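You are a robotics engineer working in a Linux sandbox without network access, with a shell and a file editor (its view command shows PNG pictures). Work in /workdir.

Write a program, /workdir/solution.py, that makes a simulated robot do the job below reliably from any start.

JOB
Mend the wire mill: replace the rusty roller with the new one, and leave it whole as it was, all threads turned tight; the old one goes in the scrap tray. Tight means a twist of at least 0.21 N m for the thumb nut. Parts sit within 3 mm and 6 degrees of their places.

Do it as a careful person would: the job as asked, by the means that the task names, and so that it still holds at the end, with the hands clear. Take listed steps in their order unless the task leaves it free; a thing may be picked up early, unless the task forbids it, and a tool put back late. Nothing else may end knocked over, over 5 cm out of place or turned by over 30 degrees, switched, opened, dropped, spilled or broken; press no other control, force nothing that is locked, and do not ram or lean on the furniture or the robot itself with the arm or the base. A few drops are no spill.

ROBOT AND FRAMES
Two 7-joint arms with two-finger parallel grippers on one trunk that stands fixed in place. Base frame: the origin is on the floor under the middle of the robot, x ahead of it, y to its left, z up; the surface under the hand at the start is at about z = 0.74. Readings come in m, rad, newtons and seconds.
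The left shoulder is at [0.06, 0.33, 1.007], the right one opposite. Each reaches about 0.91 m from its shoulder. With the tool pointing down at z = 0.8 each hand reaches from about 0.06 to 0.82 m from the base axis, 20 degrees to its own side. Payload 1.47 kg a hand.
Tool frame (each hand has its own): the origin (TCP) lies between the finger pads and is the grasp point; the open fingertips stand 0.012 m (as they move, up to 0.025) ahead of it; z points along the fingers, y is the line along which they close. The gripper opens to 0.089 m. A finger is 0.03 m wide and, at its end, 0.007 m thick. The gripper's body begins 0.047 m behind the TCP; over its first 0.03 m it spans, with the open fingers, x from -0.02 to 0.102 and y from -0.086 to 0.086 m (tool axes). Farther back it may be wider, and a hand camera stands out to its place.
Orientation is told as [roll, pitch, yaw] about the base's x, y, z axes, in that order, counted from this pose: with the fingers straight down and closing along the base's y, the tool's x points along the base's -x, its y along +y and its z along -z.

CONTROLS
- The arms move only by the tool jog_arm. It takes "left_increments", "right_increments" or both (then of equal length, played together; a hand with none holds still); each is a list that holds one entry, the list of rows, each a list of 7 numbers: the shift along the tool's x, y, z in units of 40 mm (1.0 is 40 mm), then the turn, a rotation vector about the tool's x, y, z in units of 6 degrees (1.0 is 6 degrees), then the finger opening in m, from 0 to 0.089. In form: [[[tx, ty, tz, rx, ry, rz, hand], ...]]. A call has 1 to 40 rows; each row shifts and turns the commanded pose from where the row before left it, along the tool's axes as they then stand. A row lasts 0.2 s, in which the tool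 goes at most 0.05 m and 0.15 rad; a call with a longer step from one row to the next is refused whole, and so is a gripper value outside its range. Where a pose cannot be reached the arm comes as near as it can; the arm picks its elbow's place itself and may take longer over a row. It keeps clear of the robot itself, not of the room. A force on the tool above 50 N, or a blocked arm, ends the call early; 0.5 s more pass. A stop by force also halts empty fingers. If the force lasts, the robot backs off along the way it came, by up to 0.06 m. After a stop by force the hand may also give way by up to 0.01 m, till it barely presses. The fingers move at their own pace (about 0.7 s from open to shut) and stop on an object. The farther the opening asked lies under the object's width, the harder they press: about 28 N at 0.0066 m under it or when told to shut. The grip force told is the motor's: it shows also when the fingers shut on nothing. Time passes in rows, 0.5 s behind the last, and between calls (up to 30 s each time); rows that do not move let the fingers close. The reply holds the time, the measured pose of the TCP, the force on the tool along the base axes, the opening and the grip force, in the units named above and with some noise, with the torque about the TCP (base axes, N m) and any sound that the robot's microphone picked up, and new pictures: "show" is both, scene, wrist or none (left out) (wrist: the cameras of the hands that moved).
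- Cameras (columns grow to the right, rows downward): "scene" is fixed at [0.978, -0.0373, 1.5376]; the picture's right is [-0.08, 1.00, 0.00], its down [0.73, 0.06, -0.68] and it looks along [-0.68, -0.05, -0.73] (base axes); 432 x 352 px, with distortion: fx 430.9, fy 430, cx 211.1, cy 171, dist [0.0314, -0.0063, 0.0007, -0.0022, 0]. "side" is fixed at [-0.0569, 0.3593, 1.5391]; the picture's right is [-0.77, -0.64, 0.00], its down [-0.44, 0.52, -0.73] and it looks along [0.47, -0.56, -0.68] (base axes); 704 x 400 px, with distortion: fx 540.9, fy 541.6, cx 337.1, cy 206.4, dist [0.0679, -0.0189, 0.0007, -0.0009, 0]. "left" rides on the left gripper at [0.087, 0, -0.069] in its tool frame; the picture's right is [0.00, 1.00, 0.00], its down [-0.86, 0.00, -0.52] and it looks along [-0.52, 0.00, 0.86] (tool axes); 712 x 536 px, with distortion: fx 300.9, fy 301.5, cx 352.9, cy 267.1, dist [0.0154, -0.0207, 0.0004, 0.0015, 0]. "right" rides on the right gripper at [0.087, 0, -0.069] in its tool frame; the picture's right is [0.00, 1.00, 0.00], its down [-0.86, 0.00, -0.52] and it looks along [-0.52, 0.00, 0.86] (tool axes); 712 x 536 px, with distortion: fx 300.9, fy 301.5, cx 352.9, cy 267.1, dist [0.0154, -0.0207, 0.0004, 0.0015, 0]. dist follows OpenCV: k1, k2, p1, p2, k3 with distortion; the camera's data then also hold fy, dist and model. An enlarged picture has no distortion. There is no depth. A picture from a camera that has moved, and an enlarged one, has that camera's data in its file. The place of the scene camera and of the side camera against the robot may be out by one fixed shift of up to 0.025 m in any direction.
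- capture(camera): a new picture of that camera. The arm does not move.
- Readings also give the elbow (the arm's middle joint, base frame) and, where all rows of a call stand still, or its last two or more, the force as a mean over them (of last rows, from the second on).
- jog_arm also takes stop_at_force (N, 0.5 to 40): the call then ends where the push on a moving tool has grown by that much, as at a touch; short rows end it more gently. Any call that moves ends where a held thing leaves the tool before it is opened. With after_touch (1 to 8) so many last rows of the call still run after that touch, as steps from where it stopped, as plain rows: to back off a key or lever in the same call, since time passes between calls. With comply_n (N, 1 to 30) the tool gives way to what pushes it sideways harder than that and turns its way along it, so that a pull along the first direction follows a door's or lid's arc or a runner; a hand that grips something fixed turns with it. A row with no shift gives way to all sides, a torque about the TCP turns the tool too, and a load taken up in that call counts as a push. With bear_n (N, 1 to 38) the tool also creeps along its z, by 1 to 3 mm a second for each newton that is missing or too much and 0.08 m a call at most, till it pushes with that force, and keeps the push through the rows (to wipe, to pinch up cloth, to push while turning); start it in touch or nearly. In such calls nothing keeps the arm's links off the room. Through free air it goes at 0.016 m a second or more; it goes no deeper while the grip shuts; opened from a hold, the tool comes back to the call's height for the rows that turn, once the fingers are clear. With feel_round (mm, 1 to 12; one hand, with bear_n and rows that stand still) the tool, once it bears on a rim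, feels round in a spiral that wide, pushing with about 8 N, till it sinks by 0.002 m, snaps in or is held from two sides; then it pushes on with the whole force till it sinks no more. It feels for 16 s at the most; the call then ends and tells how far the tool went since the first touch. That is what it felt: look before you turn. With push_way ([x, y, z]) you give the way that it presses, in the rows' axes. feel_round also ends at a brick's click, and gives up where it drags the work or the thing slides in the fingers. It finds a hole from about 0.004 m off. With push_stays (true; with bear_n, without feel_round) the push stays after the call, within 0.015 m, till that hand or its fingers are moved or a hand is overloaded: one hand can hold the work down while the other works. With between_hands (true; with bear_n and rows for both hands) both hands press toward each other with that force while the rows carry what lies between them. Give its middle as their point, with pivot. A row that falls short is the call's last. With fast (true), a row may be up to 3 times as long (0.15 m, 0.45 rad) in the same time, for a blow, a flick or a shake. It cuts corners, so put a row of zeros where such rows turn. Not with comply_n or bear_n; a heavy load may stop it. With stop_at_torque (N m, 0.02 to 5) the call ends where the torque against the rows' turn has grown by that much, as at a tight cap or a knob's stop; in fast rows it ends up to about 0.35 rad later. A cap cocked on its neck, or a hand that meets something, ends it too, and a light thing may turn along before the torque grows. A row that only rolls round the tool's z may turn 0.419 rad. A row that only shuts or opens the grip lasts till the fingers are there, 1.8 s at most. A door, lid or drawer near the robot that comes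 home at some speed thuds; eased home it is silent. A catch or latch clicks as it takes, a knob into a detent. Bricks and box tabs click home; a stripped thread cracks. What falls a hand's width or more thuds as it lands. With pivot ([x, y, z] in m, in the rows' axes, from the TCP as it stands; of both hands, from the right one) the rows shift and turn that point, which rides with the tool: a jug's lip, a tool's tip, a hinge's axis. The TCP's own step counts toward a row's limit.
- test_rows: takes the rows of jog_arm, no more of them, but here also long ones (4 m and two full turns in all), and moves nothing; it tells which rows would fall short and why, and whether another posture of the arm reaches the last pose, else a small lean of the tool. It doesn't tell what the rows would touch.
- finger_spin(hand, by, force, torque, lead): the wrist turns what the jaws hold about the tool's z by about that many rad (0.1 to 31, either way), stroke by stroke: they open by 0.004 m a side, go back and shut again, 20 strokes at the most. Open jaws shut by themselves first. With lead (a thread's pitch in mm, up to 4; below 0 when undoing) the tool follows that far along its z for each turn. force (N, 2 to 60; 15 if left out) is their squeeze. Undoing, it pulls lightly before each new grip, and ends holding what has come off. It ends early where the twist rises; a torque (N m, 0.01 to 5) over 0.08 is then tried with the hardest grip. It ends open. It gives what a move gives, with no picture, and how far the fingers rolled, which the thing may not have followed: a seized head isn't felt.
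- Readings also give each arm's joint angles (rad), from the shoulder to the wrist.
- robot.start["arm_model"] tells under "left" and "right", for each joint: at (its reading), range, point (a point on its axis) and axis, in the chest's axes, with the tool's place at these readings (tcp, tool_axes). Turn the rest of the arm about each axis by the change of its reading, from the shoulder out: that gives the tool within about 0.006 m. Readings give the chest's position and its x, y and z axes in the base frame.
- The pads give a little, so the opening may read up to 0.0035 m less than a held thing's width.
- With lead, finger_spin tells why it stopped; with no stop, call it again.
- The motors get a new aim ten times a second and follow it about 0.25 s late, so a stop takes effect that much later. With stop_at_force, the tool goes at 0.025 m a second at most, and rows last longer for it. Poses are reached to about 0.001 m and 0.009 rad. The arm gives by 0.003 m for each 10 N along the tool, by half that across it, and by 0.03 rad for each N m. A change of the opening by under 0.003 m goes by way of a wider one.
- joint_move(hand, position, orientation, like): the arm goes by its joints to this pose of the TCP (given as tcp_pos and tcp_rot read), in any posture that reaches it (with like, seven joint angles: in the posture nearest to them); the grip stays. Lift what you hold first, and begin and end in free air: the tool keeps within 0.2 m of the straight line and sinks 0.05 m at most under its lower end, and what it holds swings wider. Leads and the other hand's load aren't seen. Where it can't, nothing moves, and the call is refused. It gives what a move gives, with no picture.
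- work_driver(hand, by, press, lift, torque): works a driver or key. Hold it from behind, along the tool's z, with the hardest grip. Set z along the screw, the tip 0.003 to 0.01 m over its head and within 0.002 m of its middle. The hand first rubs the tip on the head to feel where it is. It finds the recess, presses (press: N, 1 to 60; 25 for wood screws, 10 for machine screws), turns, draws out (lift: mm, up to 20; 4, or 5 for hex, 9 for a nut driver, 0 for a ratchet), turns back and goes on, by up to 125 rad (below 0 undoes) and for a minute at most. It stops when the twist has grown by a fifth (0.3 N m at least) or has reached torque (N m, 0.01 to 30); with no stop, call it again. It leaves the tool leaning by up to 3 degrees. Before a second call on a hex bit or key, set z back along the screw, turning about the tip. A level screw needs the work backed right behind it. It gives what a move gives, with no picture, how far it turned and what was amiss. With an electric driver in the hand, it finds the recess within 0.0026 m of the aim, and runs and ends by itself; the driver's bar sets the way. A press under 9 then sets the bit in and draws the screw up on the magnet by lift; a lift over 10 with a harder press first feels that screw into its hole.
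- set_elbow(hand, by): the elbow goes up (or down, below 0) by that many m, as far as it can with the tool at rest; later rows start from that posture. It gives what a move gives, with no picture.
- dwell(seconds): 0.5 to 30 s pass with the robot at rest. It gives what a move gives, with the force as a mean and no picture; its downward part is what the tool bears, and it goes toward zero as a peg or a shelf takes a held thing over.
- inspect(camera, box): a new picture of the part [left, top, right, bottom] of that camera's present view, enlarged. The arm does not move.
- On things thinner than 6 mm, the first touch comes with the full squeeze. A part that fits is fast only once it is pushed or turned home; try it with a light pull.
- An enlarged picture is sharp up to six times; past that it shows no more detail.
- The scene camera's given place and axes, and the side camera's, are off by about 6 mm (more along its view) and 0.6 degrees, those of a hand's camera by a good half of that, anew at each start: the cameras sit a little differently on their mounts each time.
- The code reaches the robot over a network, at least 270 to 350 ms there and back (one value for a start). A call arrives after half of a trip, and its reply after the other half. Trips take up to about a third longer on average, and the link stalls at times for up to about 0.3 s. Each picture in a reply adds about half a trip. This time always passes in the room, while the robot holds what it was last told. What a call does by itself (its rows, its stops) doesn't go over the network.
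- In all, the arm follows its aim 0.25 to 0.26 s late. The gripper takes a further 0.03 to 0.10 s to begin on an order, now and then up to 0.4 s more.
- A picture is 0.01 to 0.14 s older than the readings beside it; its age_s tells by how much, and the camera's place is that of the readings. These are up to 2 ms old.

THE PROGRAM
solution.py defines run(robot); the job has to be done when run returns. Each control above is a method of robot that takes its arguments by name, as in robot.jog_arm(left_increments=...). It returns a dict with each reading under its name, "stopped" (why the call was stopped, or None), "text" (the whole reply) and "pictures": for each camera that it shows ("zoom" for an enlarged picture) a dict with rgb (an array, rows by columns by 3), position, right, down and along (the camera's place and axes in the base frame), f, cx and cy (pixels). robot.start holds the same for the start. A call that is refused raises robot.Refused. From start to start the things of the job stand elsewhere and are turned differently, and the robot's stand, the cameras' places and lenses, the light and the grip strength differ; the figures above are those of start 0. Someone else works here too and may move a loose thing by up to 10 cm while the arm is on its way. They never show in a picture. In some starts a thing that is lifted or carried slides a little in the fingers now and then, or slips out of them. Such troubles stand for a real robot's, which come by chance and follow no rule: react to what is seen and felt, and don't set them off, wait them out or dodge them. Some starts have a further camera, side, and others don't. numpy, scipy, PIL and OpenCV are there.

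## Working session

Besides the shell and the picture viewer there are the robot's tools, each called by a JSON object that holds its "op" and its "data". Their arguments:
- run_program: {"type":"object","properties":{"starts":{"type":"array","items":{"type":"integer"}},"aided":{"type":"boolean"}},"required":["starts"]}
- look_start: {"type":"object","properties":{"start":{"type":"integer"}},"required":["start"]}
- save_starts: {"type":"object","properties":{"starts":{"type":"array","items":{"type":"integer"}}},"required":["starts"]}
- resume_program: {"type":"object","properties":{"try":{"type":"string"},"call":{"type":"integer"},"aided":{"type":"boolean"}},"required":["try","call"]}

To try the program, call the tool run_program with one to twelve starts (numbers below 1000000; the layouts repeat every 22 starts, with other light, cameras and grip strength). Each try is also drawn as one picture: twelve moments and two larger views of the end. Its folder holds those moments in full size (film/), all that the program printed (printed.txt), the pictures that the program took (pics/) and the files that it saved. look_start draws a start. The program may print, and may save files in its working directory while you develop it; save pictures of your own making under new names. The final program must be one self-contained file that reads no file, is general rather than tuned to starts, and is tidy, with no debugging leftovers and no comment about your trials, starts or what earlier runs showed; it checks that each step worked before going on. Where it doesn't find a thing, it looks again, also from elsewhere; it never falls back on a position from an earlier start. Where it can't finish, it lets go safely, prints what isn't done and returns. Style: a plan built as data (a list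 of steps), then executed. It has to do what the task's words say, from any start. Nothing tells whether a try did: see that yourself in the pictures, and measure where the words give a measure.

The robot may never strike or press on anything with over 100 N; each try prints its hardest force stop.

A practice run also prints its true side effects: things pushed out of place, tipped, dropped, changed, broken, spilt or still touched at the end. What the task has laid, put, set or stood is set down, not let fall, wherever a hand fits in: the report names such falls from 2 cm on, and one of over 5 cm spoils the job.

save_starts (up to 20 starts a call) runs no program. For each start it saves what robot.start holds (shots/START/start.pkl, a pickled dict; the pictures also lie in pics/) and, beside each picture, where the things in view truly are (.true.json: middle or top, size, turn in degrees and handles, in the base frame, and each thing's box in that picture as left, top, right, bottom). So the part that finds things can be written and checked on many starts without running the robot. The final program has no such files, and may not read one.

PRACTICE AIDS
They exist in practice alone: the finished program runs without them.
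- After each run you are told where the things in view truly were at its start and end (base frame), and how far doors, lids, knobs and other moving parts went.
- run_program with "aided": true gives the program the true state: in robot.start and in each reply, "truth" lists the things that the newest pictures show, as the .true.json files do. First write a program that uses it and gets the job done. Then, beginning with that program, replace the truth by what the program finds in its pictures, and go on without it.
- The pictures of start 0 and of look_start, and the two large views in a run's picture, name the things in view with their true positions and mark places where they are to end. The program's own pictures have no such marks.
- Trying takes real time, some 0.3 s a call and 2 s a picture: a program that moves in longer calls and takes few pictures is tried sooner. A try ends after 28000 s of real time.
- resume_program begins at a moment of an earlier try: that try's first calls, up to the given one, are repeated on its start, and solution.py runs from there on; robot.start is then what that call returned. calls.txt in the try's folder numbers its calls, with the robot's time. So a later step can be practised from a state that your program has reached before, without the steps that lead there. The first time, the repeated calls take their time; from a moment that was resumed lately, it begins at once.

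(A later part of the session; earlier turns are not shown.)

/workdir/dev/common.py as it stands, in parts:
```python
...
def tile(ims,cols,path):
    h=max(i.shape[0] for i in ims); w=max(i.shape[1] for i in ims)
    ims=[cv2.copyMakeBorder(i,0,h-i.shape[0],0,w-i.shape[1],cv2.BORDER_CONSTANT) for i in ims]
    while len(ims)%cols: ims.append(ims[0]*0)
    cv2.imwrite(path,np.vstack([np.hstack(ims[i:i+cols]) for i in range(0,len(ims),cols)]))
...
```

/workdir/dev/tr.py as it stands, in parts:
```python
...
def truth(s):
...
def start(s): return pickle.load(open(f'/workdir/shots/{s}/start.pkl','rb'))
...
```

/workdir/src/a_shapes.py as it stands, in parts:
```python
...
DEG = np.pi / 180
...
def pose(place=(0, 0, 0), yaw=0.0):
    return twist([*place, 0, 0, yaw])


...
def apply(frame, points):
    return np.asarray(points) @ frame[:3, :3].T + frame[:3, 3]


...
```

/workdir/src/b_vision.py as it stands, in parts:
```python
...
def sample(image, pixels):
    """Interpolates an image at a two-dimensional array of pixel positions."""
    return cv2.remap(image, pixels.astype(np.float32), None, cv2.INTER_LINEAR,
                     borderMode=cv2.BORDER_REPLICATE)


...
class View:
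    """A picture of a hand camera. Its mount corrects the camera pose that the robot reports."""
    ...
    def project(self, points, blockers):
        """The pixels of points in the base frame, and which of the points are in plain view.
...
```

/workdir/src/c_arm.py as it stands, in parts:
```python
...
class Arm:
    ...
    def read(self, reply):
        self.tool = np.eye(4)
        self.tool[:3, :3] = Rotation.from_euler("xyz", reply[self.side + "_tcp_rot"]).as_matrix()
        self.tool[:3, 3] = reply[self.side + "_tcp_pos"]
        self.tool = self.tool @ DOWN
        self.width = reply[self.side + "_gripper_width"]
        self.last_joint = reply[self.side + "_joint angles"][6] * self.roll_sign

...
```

```bash
cd /workdir; awk '$1>=483 && $1<=541' runs/015_start6/log.txt | grep -v sight | cut -c1-290; echo;  awk '$1>=430 && $1<=504' runs/015_start9/log.txt | grep -v sight | cut -c1-290
```

```text
 483.2 #201     jog l 11  [0.6659, 0.1398, 0.9072] [  0.    0.1 134.7] F [-0.4, 0.7, -7.4] Tz 0.02 w 0.0296 25.2 q [ 0.82  0.76 -0.78  1.32  0.54  1.27 -0.77] ez 1.1918 
 483.2 #202       truth new roller (0.669, 0.136, 0.891) -45.0 0
 483.2 #202 view left
 483.2 #202 hold new roller 0.80 [  0.507   0.444  16.518   0.185  -0.542 179.955]
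 485.4 #203     jog l 1  [0.6648, 0.1414, 0.8934] [  0.3  -0.3 134.7] F [-0.2, -0.8, -5.2] Tz 0.0 w 0.0296 24.9 q [ 0.81  0.78 -0.77  1.34  0.54  1.25 -0.78] ez 1.1875 
 486.6 #204     jog l 1  [0.6636, 0.1427, 0.8922] [  0.5  -0.1 135.2] F [0.5, -0.1, -5.6] Tz 0.02 w 0.0296 24.8 q [ 0.82  0.77 -0.77  1.36  0.55  1.24 -0.78] ez 1.1925 
 486.6 #204 settle [-0.632  0.276  0.219 -0.171  0.005 -0.263]
 487.6 #205     jog l 1  [0.6642, 0.143, 0.8876] [  0.5  -0.2 135.2] F [0.3, -0.6, -6.4] Tz 0.0 w 0.0296 25.3 q [ 0.82  0.77 -0.77  1.36  0.55  1.23 -0.78] ez 1.1911 
 488.8 #206     jog l 1  [0.6637, 0.1416, 0.8888] [  0.2   0.2 134.7] F [-0.1, -0.7, -5.5] Tz 0.02 w 0.0296 25.3 q [ 0.82  0.77 -0.77  1.37  0.55  1.22 -0.78] ez 1.1922 
 489.9 #207     jog l 1  [0.6642, 0.1429, 0.8887] [  0.5  -0.3 134.7] F [-1.0, 0.3, -6.0] Tz 0.0 w 0.0296 25.2 q [ 0.81  0.78 -0.76  1.35  0.54  1.23 -0.78] ez 1.191 
 491.1 #208     jog l 1  [0.6644, 0.1424, 0.8883] [  0.   -0.4 135.1] F [0.0, 1.0, -5.6] Tz -0.01 w 0.0296 24.4 q [ 0.82  0.78 -0.77  1.36  0.54  1.23 -0.77] ez 1.1894 
 491.1 #208 settle [ 0.145 -0.078  0.115  0.344 -0.283 -0.207]
 492.8 #209     jog l 4 {'stop_at_force': 7} [0.6653, 0.1415, 0.8794] [  0.5  -0.2 135.1] F [-0.5, -0.5, -5.9] Tz 0.0 w 0.0296 25.0 q [ 0.81  0.78 -0.76  1.36  0.55  1.22 -0.78] ez 1.1867 
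 494.8 #210     jog l 5 {'stop_at_force': 7} [0.6638, 0.1425, 0.869] [  0.4   0.2 134.6] F [-1.5, -3.3, -5.2] Tz 0.12 w 0.0296 24.4 q [ 0.81  0.78 -0.75  1.4   0.56  1.18 -0.79] ez 1.1871 
 497.5 #211     jog l 9 {'stop_at_force': 7} [0.6638, 0.1427, 0.8493] [  0.2   0.3 134.7] F [1.8, -3.7, -4.7] Tz 0.14 w 0.0296 25.0 q [ 0.81  0.8  -0.73  1.42  0.56  1.13 -0.8 ] ez 1.1828 
 499.0 #212     jog l 6 {'stop_at_force': 7} [0.6641, 0.1427, 0.8445] [  0.1  -0.2 134.9] F [-0.2, -2.1, -6.4] Tz 0.03 w 0.0296 24.7 q [ 0.81  0.81 -0.73  1.42  0.56  1.13 -0.79] ez 1.18 stopped in row 3 (left hand): the force on the tool changed by as much as was asked; the commanded pose
 499.0 #212 put in True [ -0.305   0.    -12.784   0.231  -0.111   0.023]
 502.0 #213     jog l 10 {'stop_at_force': 25} [0.6643, 0.1442, 0.8939] [  0.2  -0.2 134.9] F [-0.8, 0.6, -5.8] Tz 0.0 w 0.0296 24.6 q [ 0.8   0.76 -0.74  1.36  0.52  1.23 -0.77] ez 1.1955 
 502.0 #214       truth new roller (0.668, 0.14, 0.877) -45.0 0
 502.0 #214 view left
 502.0 #214 hold new roller 0.77 [  0.501   0.439  16.589   0.268  -0.81  179.942]
 504.2 #215     jog l 1  [0.6654, 0.1418, 0.8937] [  1.   -0.3 134.9] F [0.2, 0.2, -5.4] Tz -0.03 w 0.0296 25.1 q [ 0.78  0.77 -0.73  1.33  0.52  1.25 -0.77] ez 1.1889 
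 505.4 #216     jog l 1  [0.6635, 0.1428, 0.8916] [  0.3  -0.3 134.9] F [-0.2, 0.4, -7.4] Tz 0.0 w 0.0296 24.7 q [ 0.8   0.76 -0.74  1.36  0.52  1.23 -0.76] ez 1.1905 
 506.4 #217     jog l 1  [0.664, 0.142, 0.8923] [  0.7  -0.1 134.9] F [-0.3, 0.0, -6.2] Tz 0.01 w 0.0296 24.9 q [ 0.79  0.76 -0.74  1.35  0.52  1.23 -0.77] ez 1.1925 
 506.4 #217 settle [ 0.125  0.531  0.19  -0.172  0.057 -0.046]
 507.5 #218     jog l 1  [0.6644, 0.1414, 0.8893] [  0.2  -0.3 134.9] F [0.4, -0.1, -5.7] Tz -0.02 w 0.0296 24.9 q [ 0.8   0.76 -0.74  1.35  0.52  1.23 -0.76] ez 1.1924 
 508.6 #219     jog l 1  [0.6638, 0.1439, 0.8877] [  0.7  -0.1 134.9] F [0.4, 0.0, -6.0] Tz -0.02 w 0.0296 25.2 q [ 0.79  0.76 -0.73  1.36  0.52  1.22 -0.77] ez 1.1946 
 509.7 #220     jog l 1  [0.6647, 0.1424, 0.888] [  0.7  -0.1 134.9] F [-0.2, -0.3, -6.1] Tz 0.0 w 0.0296 25.3 q [ 0.79  0.76 -0.73  1.35  0.52  1.23 -0.77] ez 1.1941 
 510.8 #221     jog l 1  [0.6648, 0.1412, 0.889] [  0.7  -0.1 134.9] F [0.6, 0.2, -5.9] Tz 0.0 w 0.0296 25.1 q [ 0.79  0.76 -0.73  1.35  0.52  1.23 -0.77] ez 1.191 
 510.8 #221 settle [ 1.254  0.535 -0.513 -0.172  0.057 -0.046]
 512.6 #222     jog l 4 {'stop_at_force': 7} [0.6639, 0.1422, 0.8801] [  0.1  -0.2 134.5] F [-0.9, -0.3, -6.0] Tz 0.02 w 0.0296 25.0 q [ 0.8   0.76 -0.73  1.38  0.52  1.2  -0.77] ez 1.1928 
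 514.5 #223     jog l 5 {'stop_at_force': 7} [0.6641, 0.1426, 0.8697] [  0.6  -0.1 135. ] F [-1.7, -1.8, -6.0] Tz 0.03 w 0.0296 24.9 q [ 0.79  0.78 -0.72  1.39  0.53  1.18 -0.78] ez 1.1855 
 516.4 #224     jog l 9 {'stop_at_force': 7} [0.665, 0.1419, 0.8607] [  0.5  -0.2 135. ] F [-1.2, -0.8, -5.4] Tz -0.06 w 0.0296 25.2 q [ 0.78  0.79 -0.7   1.39  0.53  1.16 -0.78] ez 1.1833 stopped in row 5 (left hand): the force on the tool changed by as much as was asked; the commanded po
 516.4 #224 put in True [  0.815   0.155 -28.917  -0.      0.     -0.161]
 518.7 #225     jog l 7 {'stop_at_force': 25} [0.6639, 0.1432, 0.8958] [  0.5  -0.1 135. ] F [-0.3, 0.9, -5.7] Tz 0.02 w 0.0296 24.7 q [ 0.78  0.74 -0.72  1.36  0.5   1.23 -0.76] ez 1.1969 
 518.7 #226       truth new roller (0.667, 0.139, 0.879) -45.0 0
 518.7 #226 view left
 518.7 #226 hold new roller 0.78 [  0.292   0.462  16.732   0.091  -0.71  179.973]
 521.2 #227     jog l 1  [0.6665, 0.1402, 0.8921] [  0.5  -0.1 135. ] F [0.5, 0.0, -6.3] Tz -0.02 w 0.0296 25.1 q [ 0.78  0.76 -0.71  1.34  0.5   1.23 -0.75] ez 1.1916 
 522.3 #228     jog l 1  [0.6652, 0.142, 0.8931] [  0.5  -0.2 134.5] F [-0.5, -0.8, -6.1] Tz 0.01 w 0.0296 25.2 q [ 0.78  0.75 -0.71  1.35  0.5   1.23 -0.76] ez 1.1949 
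 522.3 #228 settle [-0.405 -0.307 -0.474 -0.063 -0.175  0.441]
 523.3 #229     jog l 1  [0.6651, 0.1408, 0.8877] [  0.5  -0.3 135. ] F [1.1, 0.0, -5.5] Tz 0.01 w 0.0296 24.9 q [ 0.78  0.76 -0.71  1.35  0.5   1.22 -0.75] ez 1.1922 
 524.4 #230     jog l 1  [0.6649, 0.1419, 0.8893] [  0.2   0.1 135. ] F [-0.1, 0.5, -5.9] Tz 0.0 w 0.0296 25.0 q [ 0.78  0.75 -0.71  1.36  0.5   1.21 -0.76] ez 1.1925 
 525.5 #231     jog l 1  [0.6653, 0.1412, 0.8891] [  0.6   0.3 135. ] F [0.6, 0.2, -5.8] Tz 0.02 w 0.0296 25.4 q [ 0.78  0.75 -0.7   1.36  0.5   1.21 -0.76] ez 1.1946 
 526.6 #232     jog l 1  [0.666, 0.1411, 0.8874] [  0.3  -0.1 135. ] F [0.3, -0.3, -6.9] Tz -0.03 w 0.0296 25.1 q [ 0.78  0.76 -0.71  1.35  0.5   1.21 -0.75] ez 1.1916 
 526.6 #232 settle [ 0.799 -0.252  1.226  0.165 -0.056 -0.073]
 528.1 #233     jog l 3 {'stop_at_force': 7} [0.6644, 0.1419, 0.8808] [  1.   -0.2 134.9] F [0.9, -0.4, -5.6] Tz 0.02 w 0.0296 25.0 q [ 0.77  0.76 -0.7   1.36  0.51  1.21 -0.76] ez 1.1922 
 530.1 #234     jog l 5 {'stop_at_force': 7} [0.6652, 0.1416, 0.8679] [  0.5  -0.2 135. ] F [-2.5, -1.2, -4.7] Tz 0.03 w 0.0296 25.2 q [ 0.77  0.78 -0.69  1.38  0.51  1.18 -0.76] ez 1.1879 
 532.6 #235     jog l 8 {'stop_at_force': 7} [0.6653, 0.1413, 0.8492] [  0.1   0.  134.8] F [-3.4, -0.8, -4.9] Tz 0.19 w 0.0296 24.7 q [ 0.78  0.79 -0.68  1.41  0.52  1.12 -0.77] ez 1.1843 
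 534.7 #236     jog l 6 {'stop_at_force': 7} [0.6649, 0.1412, 0.8353] [  0.5   0.2 134.8] F [-0.7, -1.0, -6.0] Tz 0.01 w 0.0296 24.9 q [ 0.77  0.8  -0.66  1.42  0.53  1.1  -0.78] ez 1.1815 
 536.4 #237     jog l 4 {'stop_at_force': 7} [0.665, 0.1417, 0.8314] [  0.6   0.  134.9] F [0.1, 0.2, -5.9] Tz 0.01 w 0.0296 24.6 q [ 0.78  0.83 -0.69  1.42  0.56  1.11 -0.79] ez 1.1782 stopped in row 4 (left hand): the force on the tool changed by as much as was asked; the commanded pose 
 536.4 #237 put in True [-0.332  0.038  0.529 -0.121  0.058 -0.015]
 537.7 #238     jog l 1  [0.6666, 0.1416, 0.8321] [  0.6   0.  134.9] F [0.2, 0.3, -0.1] Tz -0.03 w 0.0411 0.1 q [ 0.78  0.83 -0.69  1.41  0.56  1.11 -0.79] ez 1.175 
 539.3 #239     jog l 3  [0.6659, 0.1426, 0.8625] [  0.6   0.  135. ] F [0.8, -0.3, 0.0] Tz 0.01 w 0.0411 0.1 q [ 0.78  0.79 -0.7   1.38  0.53  1.17 -0.78] ez 1.1862 
 540.6 #240     jog l 2  [0.6642, 0.1414, 0.9068] [  0.6   0.  135. ] F [0.2, -0.4, 0.3] Tz -0.02 w 0.0411 0.1 q [ 0.78  0.74 -0.71  1.33  0.49  1.25 -0.75] ez 1.2 
 540.6 #240 travel left cruise 0.907 spare 0.0250 rows 2 [ 0.633 -0.302  0.93   2.659]

 430.1 #188     jog l 23  [0.4732, 0.0283, 0.9067] [-0.3  0.3 90. ] F [-0.6, -0.3, -5.9] Tz -0.04 w 0.0294 25.1 q [ 0.39  0.2   0.25  1.98 -0.06  0.96 -0.9 ] ez 1.2843 
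 430.1 #189       truth new roller (0.473, 0.023, 0.89) -90.0 0
 430.1 #189 view left
 430.1 #189 hold new roller 0.83 [   0.018   -0.776   16.868   -0.125   -0.966 -179.9  ]
 432.4 #190     jog l 1  [0.469, 0.0303, 0.8931] [-0.7 -0.3 90. ] F [-1.1, 0.0, -6.0] Tz 0.03 w 0.0294 24.9 q [ 0.4   0.21  0.25  2.02 -0.08  0.92 -0.88] ez 1.2835 
 433.4 #191     jog l 1  [0.4693, 0.0285, 0.8925] [-0.6 -0.4 90. ] F [0.4, 0.4, -6.2] Tz 0.02 w 0.0294 25.0 q [ 0.4   0.21  0.25  2.01 -0.08  0.92 -0.88] ez 1.2833 
 433.4 #191 settle [ 0.374 -0.077  0.259  0.015 -0.321  0.073]
 434.4 #192     jog l 1  [0.4681, 0.0291, 0.8891] [-0.7  0.1 90. ] F [0.4, -1.0, -6.9] Tz 0.0 w 0.0294 24.7 q [ 0.4   0.21  0.25  2.03 -0.08  0.9  -0.88] ez 1.2833 
 435.4 #193     jog l 1  [0.4698, 0.0292, 0.8886] [-0.4  0.1 90.3] F [-0.5, -1.1, -6.5] Tz 0.0 w 0.0294 24.7 q [ 0.4   0.22  0.25  2.02 -0.07  0.91 -0.88] ez 1.2816 
 436.4 #194     jog l 1  [0.4688, 0.0293, 0.8892] [-0.4  0.1 90.3] F [0.4, -1.3, -5.5] Tz 0.0 w 0.0294 25.5 q [ 0.4   0.21  0.25  2.02 -0.07  0.91 -0.88] ez 1.2836 
 437.4 #195     jog l 1  [0.4686, 0.0293, 0.8893] [-0.9 -0.1 89.7] F [0.5, 0.3, -5.9] Tz 0.02 w 0.0294 25.3 q [ 0.4   0.21  0.25  2.03 -0.08  0.9  -0.88] ez 1.2851 
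 437.4 #195 settle [-0.428  0.613 -0.547  0.302 -0.03   0.413]
 439.1 #196     jog l 4 {'stop_at_force': 7} [0.4693, 0.0293, 0.8812] [-1.  -0.1 90. ] F [3.3, -0.7, -6.6] Tz -0.16 w 0.0294 25.6 q [ 0.4   0.22  0.25  2.04 -0.09  0.88 -0.87] ez 1.2831 
 440.8 #197     jog l 5 {'stop_at_force': 7} [0.4696, 0.029, 0.8769] [-0.4 -0.1 90. ] F [0.7, 1.3, -6.0] Tz -0.09 w 0.0294 25.1 q [ 0.4   0.23  0.25  2.03 -0.08  0.88 -0.87] ez 1.2817 stopped in row 4 (left hand): the force on the tool changed by as much as was asked; the commanded pose no
 440.8 #197 put in True [ -0.187  -0.862 -44.834  -0.214   0.023   0.069]
 442.4 #198     jog l 4 {'stop_at_force': 25} [0.4677, 0.027, 0.8947] [-0.3 -0.1 90.2] F [-0.1, 0.4, -5.5] Tz 0.01 w 0.0294 25.1 q [ 0.4   0.21  0.26  2.01 -0.07  0.93 -0.88] ez 1.2836 
 442.4 #199       truth new roller (0.468, 0.022, 0.877) -90.0 0
 442.4 #199 view left
 442.4 #199 hold new roller 0.83 [   0.038   -0.841   16.856   -0.118   -0.561 -179.883]
 444.5 #200     jog l 1  [0.4704, 0.0304, 0.8933] [-0.3 -0.1 90.2] F [0.0, -0.8, -6.4] Tz -0.02 w 0.0294 24.6 q [ 0.39  0.21  0.25  2.01 -0.07  0.92 -0.88] ez 1.2843 
 445.5 #201     jog l 1  [0.4694, 0.0286, 0.8923] [-0.7 -0.3 90.2] F [1.0, 0.8, -6.8] Tz 0.04 w 0.0294 24.5 q [ 0.4   0.21  0.26  2.01 -0.08  0.92 -0.87] ez 1.284 
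 445.5 #201 settle [ 0.295 -0.166  0.451  0.33  -0.212 -0.082]
 446.5 #202     jog l 1  [0.4688, 0.0299, 0.8892] [-0.2 -0.2 90.2] F [-0.7, -0.2, -5.9] Tz -0.01 w 0.0294 25.2 q [ 0.39  0.22  0.26  2.02 -0.08  0.92 -0.88] ez 1.2813 
 447.5 #203     jog l 1  [0.4694, 0.0282, 0.8881] [-0.4  0.2 90.2] F [-0.5, -0.7, -5.8] Tz 0.05 w 0.0294 25.2 q [ 0.39  0.22  0.26  2.02 -0.07  0.91 -0.88] ez 1.2823 
 448.7 #204     jog l 1  [0.4692, 0.0298, 0.8895] [-0.3 -0.3 89.8] F [0.5, -0.4, -6.3] Tz 0.03 w 0.0294 25.7 q [ 0.39  0.22  0.26  2.01 -0.08  0.92 -0.88] ez 1.2823 
 449.7 #205     jog l 1  [0.4696, 0.0286, 0.8886] [-0.5  0.2 90.4] F [0.3, -0.3, -5.1] Tz 0.01 w 0.0294 24.8 q [ 0.39  0.22  0.26  2.02 -0.07  0.91 -0.88] ez 1.2826 
 449.7 #205 settle [ 0.295 -0.368  0.152  0.158  0.302 -0.316]
 451.3 #206     jog l 4 {'stop_at_force': 7} [0.4694, 0.0288, 0.8811] [-0.4 -0.3 90. ] F [2.2, -0.3, -5.6] Tz 0.1 w 0.0294 25.2 q [ 0.4   0.23  0.25  2.02 -0.08  0.89 -0.87] ez 1.284 
 453.1 #207     jog l 5 {'stop_at_force': 7} [0.4693, 0.0291, 0.8689] [-0.5 -0.3 90. ] F [4.4, 0.9, -4.4] Tz -0.02 w 0.0294 24.7 q [ 0.4   0.25  0.25  2.04 -0.09  0.86 -0.87] ez 1.2805 
 456.0 #208     jog l 9 {'stop_at_force': 7} [0.4694, 0.029, 0.8484] [-0.2  0.1 90. ] F [3.8, 1.4, -5.0] Tz -0.02 w 0.0294 25.0 q [ 0.4   0.28  0.25  2.06 -0.1   0.81 -0.87] ez 1.2737 stopped in row 9 (left hand): the force on the tool changed by as much as was asked; the commanded pose no
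 456.0 #208 put in True [ -0.127  -0.271 -16.348  -0.186   0.19    0.144]
 458.9 #209     jog l 10 {'stop_at_force': 25} [0.4674, 0.0278, 0.8933] [-0.1  0.1 89.9] F [-0.4, 0.6, -5.5] Tz -0.02 w 0.0294 25.1 q [ 0.39  0.21  0.26  2.01 -0.07  0.93 -0.88] ez 1.2831 
 458.9 #210       truth new roller (0.467, 0.023, 0.876) -90.0 0
 458.9 #210 view left
 458.9 #210 hold new roller 0.81 [   0.117   -0.836   16.855   -0.182   -0.399 -179.911]
 460.9 #211     jog l 1  [0.4704, 0.0292, 0.8933] [-0.5 -0.2 90. ] F [0.4, 0.5, -6.0] Tz 0.03 w 0.0294 24.5 q [ 0.39  0.21  0.26  2.01 -0.08  0.92 -0.88] ez 1.2842 
 461.9 #212     jog l 1  [0.4692, 0.0279, 0.8933] [-0.5 -0.2 90. ] F [-0.8, -0.1, -5.5] Tz 0.01 w 0.0294 24.9 q [ 0.39  0.21  0.26  2.01 -0.08  0.92 -0.88] ez 1.2842 
 461.9 #212 settle [-0.139  0.063 -0.549  0.262 -0.056  0.061]
 462.9 #213     jog l 1  [0.4704, 0.027, 0.8891] [ 0.  -0.1 90.5] F [-0.1, 0.8, -6.5] Tz 0.02 w 0.0294 24.8 q [ 0.39  0.22  0.26  2.   -0.07  0.92 -0.87] ez 1.2835 
 463.9 #214     jog l 1  [0.4687, 0.028, 0.8886] [ 0.  -0.1 90. ] F [-0.4, -0.2, -5.6] Tz -0.02 w 0.0294 25.0 q [ 0.39  0.22  0.26  2.01 -0.07  0.92 -0.88] ez 1.2825 
 464.9 #215     jog l 1  [0.4702, 0.0274, 0.8886] [-0.5 -0.3 90. ] F [-1.0, 0.1, -6.6] Tz 0.02 w 0.0294 25.4 q [ 0.39  0.22  0.26  2.01 -0.08  0.92 -0.87] ez 1.2825 
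 465.9 #216     jog l 1  [0.4696, 0.0279, 0.8889] [-0.5 -0.3 90. ] F [0.7, 0.3, -5.9] Tz 0.0 w 0.0294 25.0 q [ 0.39  0.22  0.26  2.01 -0.08  0.92 -0.87] ez 1.2815 
 465.9 #216 settle [-0.137 -0.335 -0.147  0.262 -0.17   0.061]
 467.6 #217     jog l 4 {'stop_at_force': 7} [0.4694, 0.0276, 0.8811] [-0.3  0.2 90. ] F [2.0, -0.6, -7.1] Tz -0.07 w 0.0294 25.5 q [ 0.39  0.23  0.26  2.02 -0.08  0.89 -0.88] ez 1.2807 
 469.1 #218     jog l 5 {'stop_at_force': 7} [0.4698, 0.028, 0.8796] [-0.2  0.4 90.1] F [0.8, 0.5, -3.0] Tz 0.05 w 0.0294 25.0 q [ 0.39  0.23  0.26  2.03 -0.07  0.88 -0.88] ez 1.2806 stopped in row 4 (left hand): the force on the tool changed by as much as was asked; the commanded pose now
 469.1 #218 put in True [ -0.333  -0.746 -47.545  -0.025   0.517  -0.056]
 470.5 #219     jog l 3 {'stop_at_force': 25} [0.4674, 0.0273, 0.8936] [ 0.  -0.6 90. ] F [-0.4, 0.2, -5.6] Tz -0.02 w 0.0294 25.4 q [ 0.39  0.22  0.26  2.   -0.08  0.94 -0.87] ez 1.2829 
 470.5 #220       truth new roller (0.468, 0.023, 0.876) -90.0 1
 470.5 #220 view left
 470.5 #220 hold new roller 0.81 [   0.055   -0.845   16.947   -0.301    0.11  -179.861]
 472.8 #221     jog l 1  [0.4703, 0.0301, 0.8933] [-0.1 -0.2 90. ] F [-0.1, 0.0, -6.1] Tz -0.02 w 0.0294 25.0 q [ 0.38  0.22  0.26  2.   -0.07  0.93 -0.89] ez 1.2842 
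 473.8 #222     jog l 1  [0.4709, 0.0292, 0.8926] [-0.1 -0.2 90. ] F [-0.5, -0.3, -6.1] Tz -0.02 w 0.0294 25.1 q [ 0.39  0.22  0.26  2.   -0.08  0.93 -0.88] ez 1.2814 
 474.8 #223     jog l 1  [0.4702, 0.0272, 0.8926] [ 0.4 -0.1 90. ] F [0.6, -0.4, -6.3] Tz -0.01 w 0.0294 25.3 q [ 0.39  0.22  0.26  1.99 -0.07  0.94 -0.89] ez 1.2812 
 475.8 #224     jog l 1  [0.4696, 0.0283, 0.8926] [ 0.  -0.3 90.6] F [-0.7, 0.1, -5.1] Tz 0.04 w 0.0294 24.8 q [ 0.39  0.22  0.26  2.   -0.08  0.93 -0.87] ez 1.2838 
 475.8 #224 settle [-0.025  0.791  0.25   0.068 -0.094 -0.463]
 476.8 #225     jog l 1  [0.4713, 0.0288, 0.8889] [ 0.  -0.3 90. ] F [0.3, 0.0, -5.7] Tz 0.0 w 0.0294 25.3 q [ 0.39  0.23  0.26  2.   -0.08  0.93 -0.88] ez 1.282 
 477.8 #226     jog l 1  [0.4706, 0.0276, 0.8892] [ 0.  -0.3 90. ] F [0.3, -0.5, -6.4] Tz 0.01 w 0.0294 25.3 q [ 0.39  0.23  0.26  2.   -0.08  0.93 -0.88] ez 1.2809 
 478.8 #227     jog l 1  [0.4693, 0.0283, 0.889] [ 0.5 -0.2 90. ] F [-0.1, 0.4, -6.4] Tz 0.0 w 0.0294 25.3 q [ 0.39  0.22  0.26  2.   -0.07  0.93 -0.88] ez 1.2809 
 479.8 #228     jog l 1  [0.4709, 0.0289, 0.8893] [-0.1  0.  90.1] F [0.2, 0.2, -6.4] Tz 0.03 w 0.0294 25.1 q [ 0.38  0.22  0.26  2.01 -0.07  0.92 -0.88] ez 1.2827 
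 479.8 #228 settle [-0.624 -0.51  -0.45   0.184  0.192 -0.004]
 481.4 #229     jog l 4 {'stop_at_force': 7} [0.4704, 0.0276, 0.8807] [ 0.1 -0.5 90. ] F [0.9, 0.0, -5.8] Tz -0.01 w 0.0294 24.9 q [ 0.39  0.24  0.26  2.01 -0.09  0.91 -0.87] ez 1.2797 
 482.9 #230     jog l 5 {'stop_at_force': 7} [0.4703, 0.0285, 0.8789] [ 0.1 -0.5 90. ] F [-1.9, 1.7, -4.7] Tz -0.05 w 0.0294 25.4 q [ 0.39  0.24  0.26  2.01 -0.09  0.9  -0.87] ez 1.282 stopped in row 3 (left hand): the force on the tool changed by as much as was asked; the commanded pose n
 482.9 #230 put in True [ -0.381   0.148 -46.75   -0.044  -0.324   0.11 ]
 484.3 #231     jog l 3 {'stop_at_force': 25} [0.47, 0.0274, 0.8947] [-0.1  0.  90.5] F [0.4, 0.2, -6.3] Tz 0.0 w 0.0294 24.7 q [ 0.39  0.22  0.26  2.   -0.07  0.94 -0.88] ez 1.2816 
 484.3 #232       truth new roller (0.47, 0.023, 0.877) -90.0 0
 484.3 #232 view left
 484.3 #232 hold new roller 0.82 [   0.202   -0.863   16.834   -0.433    0.411 -179.842]
 486.4 #233     jog l 1  [0.4704, 0.0306, 0.8918] [ 0.1 -0.1 90. ] F [0.3, 0.4, -6.1] Tz -0.01 w 0.0294 25.5 q [ 0.38  0.22  0.26  2.01 -0.07  0.93 -0.89] ez 1.2816 
 487.4 #234     jog l 1  [0.4704, 0.0293, 0.8935] [ 0.5 -0.4 90. ] F [-0.3, -0.1, -6.4] Tz -0.01 w 0.0294 25.0 q [ 0.38  0.22  0.26  1.99 -0.07  0.95 -0.89] ez 1.2841 
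 488.4 #235     jog l 1  [0.4713, 0.0296, 0.8927] [ 0.4 -0.4 90. ] F [-0.2, 0.3, -5.9] Tz 0.01 w 0.0294 25.4 q [ 0.38  0.22  0.26  1.99 -0.07  0.94 -0.89] ez 1.2835 
 489.4 #236     jog l 1  [0.4706, 0.0307, 0.8923] [ 0.2  0.1 90.5] F [0.0, -0.6, -5.4] Tz -0.01 w 0.0294 25.2 q [ 0.38  0.22  0.26  2.   -0.07  0.93 -0.88] ez 1.2837 
 489.4 #236 settle [-1.099 -0.175  0.443  0.089  0.392 -0.386]
 490.4 #237     jog l 1  [0.47, 0.0282, 0.888] [ 0.3 -0.4 90. ] F [-0.3, -0.8, -5.7] Tz -0.03 w 0.0294 25.4 q [ 0.39  0.23  0.26  2.   -0.08  0.93 -0.88] ez 1.2819 
 491.4 #238     jog l 1  [0.4705, 0.0299, 0.8892] [ 0.4 -0.4 90. ] F [0.7, -0.2, -5.9] Tz -0.02 w 0.0294 25.3 q [ 0.38  0.23  0.26  2.   -0.08  0.94 -0.88] ez 1.2819 
 492.5 #239     jog l 1  [0.4695, 0.0297, 0.8884] [-0.3 -0.2 90.5] F [0.1, 0.1, -6.6] Tz -0.04 w 0.0294 24.8 q [ 0.39  0.22  0.26  2.02 -0.08  0.92 -0.87] ez 1.2824 
 493.5 #240     jog l 1  [0.4712, 0.0294, 0.8898] [ 0.3 -0.2 89.9] F [0.7, -1.0, -5.7] Tz -0.04 w 0.0294 25.5 q [ 0.38  0.23  0.26  2.   -0.07  0.93 -0.89] ez 1.279 
 493.5 #240 settle [ 0.195 -0.765 -1.065 -0.024  0.103  0.243]
 495.1 #241     jog l 4 {'stop_at_force': 7} [0.4697, 0.0289, 0.8796] [ 0.4 -0.2 89.9] F [-0.2, 0.2, -6.3] Tz 0.01 w 0.0294 25.0 q [ 0.38  0.24  0.26  2.01 -0.08  0.91 -0.88] ez 1.2829 
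 496.9 #242     jog l 5 {'stop_at_force': 7} [0.4706, 0.0297, 0.8688] [ 0.5 -0.3 90.1] F [-2.4, 0.1, -6.0] Tz -0.13 w 0.0294 25.6 q [ 0.38  0.26  0.26  2.02 -0.09  0.88 -0.88] ez 1.2744 
 499.5 #243     jog l 9 {'stop_at_force': 7} [0.4702, 0.0301, 0.8497] [ 0.1 -0.5 90.2] F [-3.2, -0.8, -4.9] Tz -0.14 w 0.0294 25.0 q [ 0.39  0.29  0.26  2.04 -0.1   0.83 -0.86] ez 1.2733 
 501.5 #244     jog l 6 {'stop_at_force': 7} [0.4704, 0.0291, 0.835] [ 0.1 -0.5 90.2] F [-4.2, 0.1, -5.0] Tz -0.2 w 0.03 24.5 q [ 0.39  0.32  0.25  2.05 -0.12  0.79 -0.85] ez 1.2702 
 503.2 #245     jog l 4 {'stop_at_force': 7} [0.4704, 0.0296, 0.8327] [ 0.1  0.1 90.2] F [-1.0, 0.4, -5.5] Tz -0.02 w 0.03 25.5 q [ 0.39  0.32  0.26  2.06 -0.11  0.78 -0.86] ez 1.2702 stopped in row 4 (left hand): the force on the tool changed by as much as was asked; the commanded pose no
 503.2 #245 put in True [-0.005  0.033 -0.661  0.147  0.391 -0.1  ]
```

```bash
cd /workdir; cat dev/fake.py; cat dev/common.py dev/tr.py; cat shots/3/pics/000_scene.true.json | head -60; ls shots
```

```text
"""kinematic stand-in for the robot: tests the planning logic on all layouts without pictures"""
import os,sys,json,pickle,time
D=os.environ.get('FK','/tmp/fk'); os.makedirs(D,exist_ok=True); os.chdir(D); sys.path.insert(0,'/workdir/dev')
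exec(compile(open('/workdir/solution.py').read(),'solution.py','exec'))
from tr import truth,start
LEAF={0:(50,228,19),1:(-5,315,5),2:(110,189,-6),3:(95,255,-1),4:(5,265,-5),5:(110,272,-10),6:(69,164,-3),7:(0,189,5),8:(38,307,-12),9:(-26,334,-13),10:(97,313,10),11:(113,245,15),12:(-101,264,-17),13:(25,325,-10),14:(25,192,-5),15:(-19,257,0),16:(-53,273,-15),17:(9,280,8),18:(-38,236,5),19:(-21,217,-15),20:(-15,187,5),21:(80,250,20)}
TRAYS={0:(-38,-129,-2),7:(-46,-101,178),19:(69,-112,-175)}
class Fake:
    class Refused(Exception): pass
    def __init__(s,n,rng=None):
        s.start=start(n); t=truth(n); b=t['mill bridge']; M=s.M=pose([*b['centre'][:2],.74],b['yaw']*DEG); r=t['new roller']
        f=lambda v:M@pose((v[0]*MM,v[1]*MM,0),v[2]*DEG)
        s.job=Job(s); s.true={'mill':M,'leaflet':f(LEAF[n%22]),'scrap tray':f(TRAYS.get(n%22,(225,-135,0))),'new roller':pose([*r['centre'][:2],.7552],r['yaw']*DEG)@pose([-.005,0,0])}
        for p in s.job.mounted(): s.true[p.name]=M@p.seat
        s.tool={a.side:a.tool.copy() for a in s.job.arms}; s.w={a.side:.0885 for a in s.job.arms}; s.held={}; s.t=0
        s.wind={a.side:a.polar(a.tool)[3]+TURN*round((np.pi-a.last_joint-a.polar(a.tool)[3])/TURN) for a in s.job.arms}
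        s.on={'crank-side nut':0.,'other nut':0.}; s.gap=(1,''); s.maxwind=0; s.rng=rng; s.picks=0
    def reply(s,stopped=None):
        o={'t':s.t,'stopped':stopped,'text':''}
        for a in s.job.arms:
            h=a.side; T=s.tool[h]; o.update({h+'_tcp_pos':T[:3,3].round(4).tolist(),h+'_tcp_rot':Rotation.from_matrix((T@DOWN)[:3,:3]).as_euler('xyz').round(3).tolist(),h+'_gripper_width':s.w[h],
              h+'_joint angles':[0]*6+[(np.pi-s.wind[h])*a.roll_sign],h+'_contact_force':0,h+'_ft_torque':[0,0,0],h+'_grasp_force':0,h+'_elbow':[0,0,0]})
        return o
    def capture(s,camera):
        a=[a for a in s.job.arms if a.side==camera][0]; C=s.tool[camera]@inv(a.camera_to_tool); p=dict(s.start['pictures'][camera]); s.t+=.5
        p.update(position=C[:3,3],right=C[:3,0],down=C[:3,1],along=C[:3,2]); return {'pictures':{camera:p}}
    def jog_arm(s,left_increments=None,right_increments=None,stop_at_force=None,stop_at_torque=None):
        h='left' if left_increments else 'right'; rows=(left_increments or right_increments)[0]; a=[a for a in s.job.arms if a.side==h][0]; s.t+=.85
        assert 1<=len(rows)<=40
        for r in rows:
            d=np.array(r[:6])*np.repeat([.04,6*DEG],3); s.t+=max(.2,norm(d[:3])/.025 if stop_at_force else 0)
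            assert norm(d[:3])<=.05 and norm(d[3:])<=(.419 if not d[[0,1,3,4]].any() else .15),d
            if r[6]<.025 and s.w[h]>.035:
                s.w[h]=r[6]; s.t+=.3
                for p in s.job.parts:
                    if norm(apply(inv(s.tool[h]),s.true[p.name][:3,3])-[0,0,.0165])<.014: s.held[h]=(p.name,inv(s.tool[h])@s.true[p.name]); s.w[h]=.03; s.picks+=p.shape is not NUT
            elif r[6]>=.025: s.held.pop(h,None); s.w[h]=r[6]
            T=s.tool[h]@twist(d); c=a.polar(T)
            if c[2]>a.ceiling(c[0])+.002: print('   OUT OF REACH',h,c[:4]); return s.reply()
            if h in s.held:
                n,H=s.held[h]; p=s.job.things[n]; P=T@H; seat=s.M@p.seat
                if n in s.on:
                    if d[2]<-.001 and abs(d[5])<.01 and stop_at_force: return s.reply('asked')
                    s.on[n]-=d[5]/TURN*.00125; P=raised(seat,max(s.on[n],0))
                    if s.on[n]<-.0001 and stop_at_torque: s.true[n]=P; return s.reply('asked')
                    if s.on[n]>.0076: del s.on[n]
                else:
                    floor=seat[2,3]+.008*(p.shape is NUT) if apart(P,seat)<.003 else .74+p.shape.rest+.004*(apart(P,s.true['scrap tray'])<.03)
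                    if p.shape is NUT and apart(P,seat)<.003 and P[2,3]<floor+.002 and d[5]>.1 and d[2]>0: s.on[n]=.0075
                    elif P[2,3]<floor-.001 and d[2]>0:
                        if stop_at_force: return s.reply('asked')
                s.true[n]=P
            s.wind[h]+=wrap(c[3]-s.wind[h]); s.tool[h]=T
            if s.t>15: s.maxwind=max(s.maxwind,abs(s.wind[h]-np.pi))
            if not stop_at_force and norm(d[:2])>.003:
                ld=s.held.get(h); pts=np.concatenate([apply(P,s.job.things[n].skin) for n,P in s.true.items() if not ld or n!=ld[0]])
                g=s.job.clearance(pts,T,s.w[h],ld and s.job.things[ld[0]],ld and ld[1]); s.gap=min(s.gap,(round(g,4),round(s.t)))
        return s.reply()
def sight(self,thing,view,guess,leeway):
    T=min((F.true[thing.name]@S for S in symmetries(thing)),key=lambda T:abs(heading(inv(guess)@T))); e=untwist(inv(guess)@T)
    if thing.shape is NUT: T=pose(T[:3,3],heading(guess)); e[5]=0
    return Sighting(.9,T) if norm(e[:3])<.012 and abs(e[5])<.15 else Sighting(.1,guess)
def search(self,thing,views,centre,radius): T=F.true[thing.name]; return Sighting(.9,T) if norm(T[:2,3]-centre)<radius*1.2 else UNSEEN
def leaf(self,views): self.leaflet.pose=F.true['leaflet']
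Bench.sight=sight; Bench.search=search; Bench.calibrate=lambda s,v:None; Bench.find_leaflet=leaf; Bench.roughness=staticmethod(lambda p:np.zeros(len(p)))
if __name__=='__main__':
  for n in eval(sys.argv[1]):
    F=Fake(n); J=Job; Job=lambda r:F.job; t0=time.time(); print(n,end=' ')
    try: _run(F)
    finally: Job=J
    print('    fitter',F.job.fitter.side,'sim %.0f'%F.t,'picks',F.picks,'gap',F.gap,'wind %.0f'%(F.maxwind/DEG),'cpu %.0f'%(time.time()-t0),flush=True)
import sys,json,glob,pickle,time,os
def source(names):
    return ''.join(open(f).read() for n in names for f in sorted(glob.glob(f'/workdir/src/{n}_*.py')))
exec(compile(source(os.environ.get('MODS','ab')),'src','exec'))
np.set_printoptions(suppress=True,linewidth=170,precision=3)
from tr import truth,start
R0=np.diag([-1.,1.,-1.])
def tool(o,h):
    T=np.eye(4); T[:3,:3]=Rotation.from_euler('xyz',o[h+'_tcp_rot']).as_matrix()@R0; T[:3,3]=o[h+'_tcp_pos']; return T
def start_view(st,h): return View(st['pictures'][h],np.zeros(6),(tool(st,h),gripper(round(st[h+'_gripper_width']*1e3))))
def file_view(path,w,mount=np.zeros(6)):
    d=json.load(open(path.replace('.png','.json'))); d['rgb']=cv2.imread(path)[:,:,::-1].copy()
    v=View(d,mount,None); C=np.eye(4); a=np.arcsin(.518); C[:3]=np.c_[[0,1,0],[-np.cos(a),0,-np.sin(a)],[-np.sin(a),0,np.cos(a)],[.087,0,-.069]]
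    v.hand=(v.reported@inv(C),gripper(w)); return v
def draw(v,items,scale=1):
    im=cv2.resize(np.ascontiguousarray(v.rgb[:,:,::-1]),None,fx=scale,fy=scale,interpolation=cv2.INTER_CUBIC)
    for solids,T,bl in items:
        for u in v.outline(solids,T,bl).pixels: cv2.circle(im,tuple(int(a) for a in ((u+.5)*scale-.5)*16),13,(0,255,0),-1,cv2.LINE_AA,4)
    return im
def tile(ims,cols,path):
    h=max(i.shape[0] for i in ims); w=max(i.shape[1] for i in ims)
    ims=[cv2.copyMakeBorder(i,0,h-i.shape[0],0,w-i.shape[1],cv2.BORDER_CONSTANT) for i in ims]
    while len(ims)%cols: ims.append(ims[0]*0)
    cv2.imwrite(path,np.vstack([np.hstack(ims[i:i+cols]) for i in range(0,len(ims),cols)]))
SEATS=[(roller('rust'),(0,0,75.2)),(roller('dark'),(0,0,105.6)),(BRIDGE,(0,0,130.5)),(NUT,(79,0,147.5)),(NUT,(-79,0,147.5))]
def whole(n=5): return MILL.solids+[s.shifted(np.array(o)*MM) for sh,o in SEATS[:n] for s in sh.solids]
import json,glob,numpy as np,pickle
def truth(s):
    out={}
    for f in sorted(glob.glob(f'/workdir/shots/{s}/pics/*.true.json')):
        for t in json.load(open(f))['things']:
            if 'centre' in t:
                n=t['name']
                if n=='thumb nut': continue
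                out[n]=t
    return out
def start(s): return pickle.load(open(f'/workdir/shots/{s}/start.pkl','rb'))
if __name__=='__main__':
  for s in range(42):
    t=truth(s); b=t['mill bridge']; a=np.radians(b['yaw']); c=np.array(b['centre'][:2]); R=np.array([[np.cos(a),np.sin(a)],[-np.sin(a),np.cos(a)]])
    f=lambda n: (str(np.round(R@(np.array(t[n]['centre'][:2])-c)*1e3).astype(int))+' %4d'%((t[n]['yaw']-b['yaw']+180)%360-180)) if n in t else '-'
    print(s,c,b['yaw'],'| roller',t['new roller']['centre'][:2],f('new roller'),'| tray',f('scrap tray'),'| leaf',f('wire mill leaflet'),[k for k in t if k not in('new roller','scrap tray','wire mill leaflet','mill bridge','grooved roller','rusty roller')])
{"time_s": 0.0, "things": [{"name": "new roller", "centre": [0.637, -0.032, 0.755], "size": [0.121, 0.03, 0.03], "yaw": -87.0, "tilt": 0, "foot_top_z": [0.74, 0.77], "box": [131, 187, 167, 237]}, {"name": "grooved roller", "centre": [0.52, 0.075, 0.846], "size": [0.121, 0.03, 0.03], "yaw": -90.0, "tilt": 0, "foot_top_z": [0.83, 0.861], "box": [169, 207, 203, 265]}, {"name": "mill bridge", "centre": [0.52, 0.08, 0.869], "size": [0.19, 0.032, 0.016], "yaw": -90.0, "tilt": 0, "foot_top_z": [0.861, 0.877], "box": [144, 186, 209, 273]}, {"name": "thumb nut", "centre": [0.52, 0.159, 0.885], "size": [0.032, 0.032, 0.017], "yaw": -90.0, "tilt": 0, "foot_top_z": [0.877, 0.894], "box": [146, 241, 169, 264]}, {"name": "thumb nut", "centre": [0.52, 0.001, 0.885], "size": [0.032, 0.032, 0.017], "yaw": -90.0, "tilt": 0, "foot_top_z": [0.877, 0.894], "box": [187, 177, 206, 194]}, {"name": "rusty roller", "centre": [0.52, 0.075, 0.815], "size": [0.121, 0.03, 0.03], "yaw": -90.0, "tilt": 0, "foot_top_z": [0.8, 0.83], "box": [165, 227, 196, 278]}, {"name": "scrap", "top": [0.385, -0.145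, 0.744], "size": [0.164, 0.089], "yaw": -90.0}, {"name": "scrap tray", "centre": [0.385, -0.145, 0.752], "size": [0.17, 0.095, 0.024], "yaw": -90.0, "tilt": 0, "foot_top_z": [0.74, 0.764], "box": [252, 173, 317, 244]}]}0
1
10
11
12
13
14
15
16
17
18
19
2
20
21
22
23
24
25
26
27
28
29
3
30
31
32
33
34
35
36
37
38
39
4
40
41
5
6
7
8
9
```

```bash
cd /workdir; cat > dev/plan.py <<'EOF'
exec(open('/workdir/dev/common.py').read())
def ortho(n):
    st=start(n); S=420; cell=1.26/S
    X,Y=np.meshgrid(1.15-np.arange(S)*cell,0.63-np.arange(S)*cell,indexing='ij'); P=np.c_[X.ravel(),Y.ravel(),np.full(S*S,.74)]
    out=np.zeros((S,S,3),np.uint8)
    for c in ('left','right','scene','side'):
        if c not in st['pictures']: continue
        v=View(st['pictures'][c],np.zeros(6),(np.eye(4),[])); px,sh=v.project(P,[])
        sh&=apply(inv(v.camera),P)[:,2]>.05
        im=sample(v.rgb,px.reshape(S,S,2)); m=sh.reshape(S,S); out[m]=im[m][:,::-1]
    f=lambda x,y:(int((0.63-y)/cell),int((1.15-x)/cell))
    for y in (.33,-.33):
        cv2.circle(out,f(.06,y),int(.72/cell),(0,255,0),1); cv2.circle(out,f(.06,y),int(.22/cell),(0,255,0),1)
    b=truth(n)['mill bridge']; M=pose([*b['centre'][:2],.74],b['yaw']*DEG)
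    pts=apply(M,[[-.36,.4,0],[-.36,-.3,0],[.36,-.3,0],[.36,.4,0]]); cv2.polylines(out,[np.array([f(*p[:2]) for p in pts])],False,(0,0,255),1)
    cv2.putText(out,str(n),(5,25),0,.9,(0,255,255),2)
    return out
ns=eval(sys.argv[1]); tile([ortho(n) for n in ns],4,'/workdir/v/plan.png')
EOF
cd dev && python3 plan.py "[0,1,3,5,6,7,13,15,16,18,19,21]"
```

```text
(no output)
```

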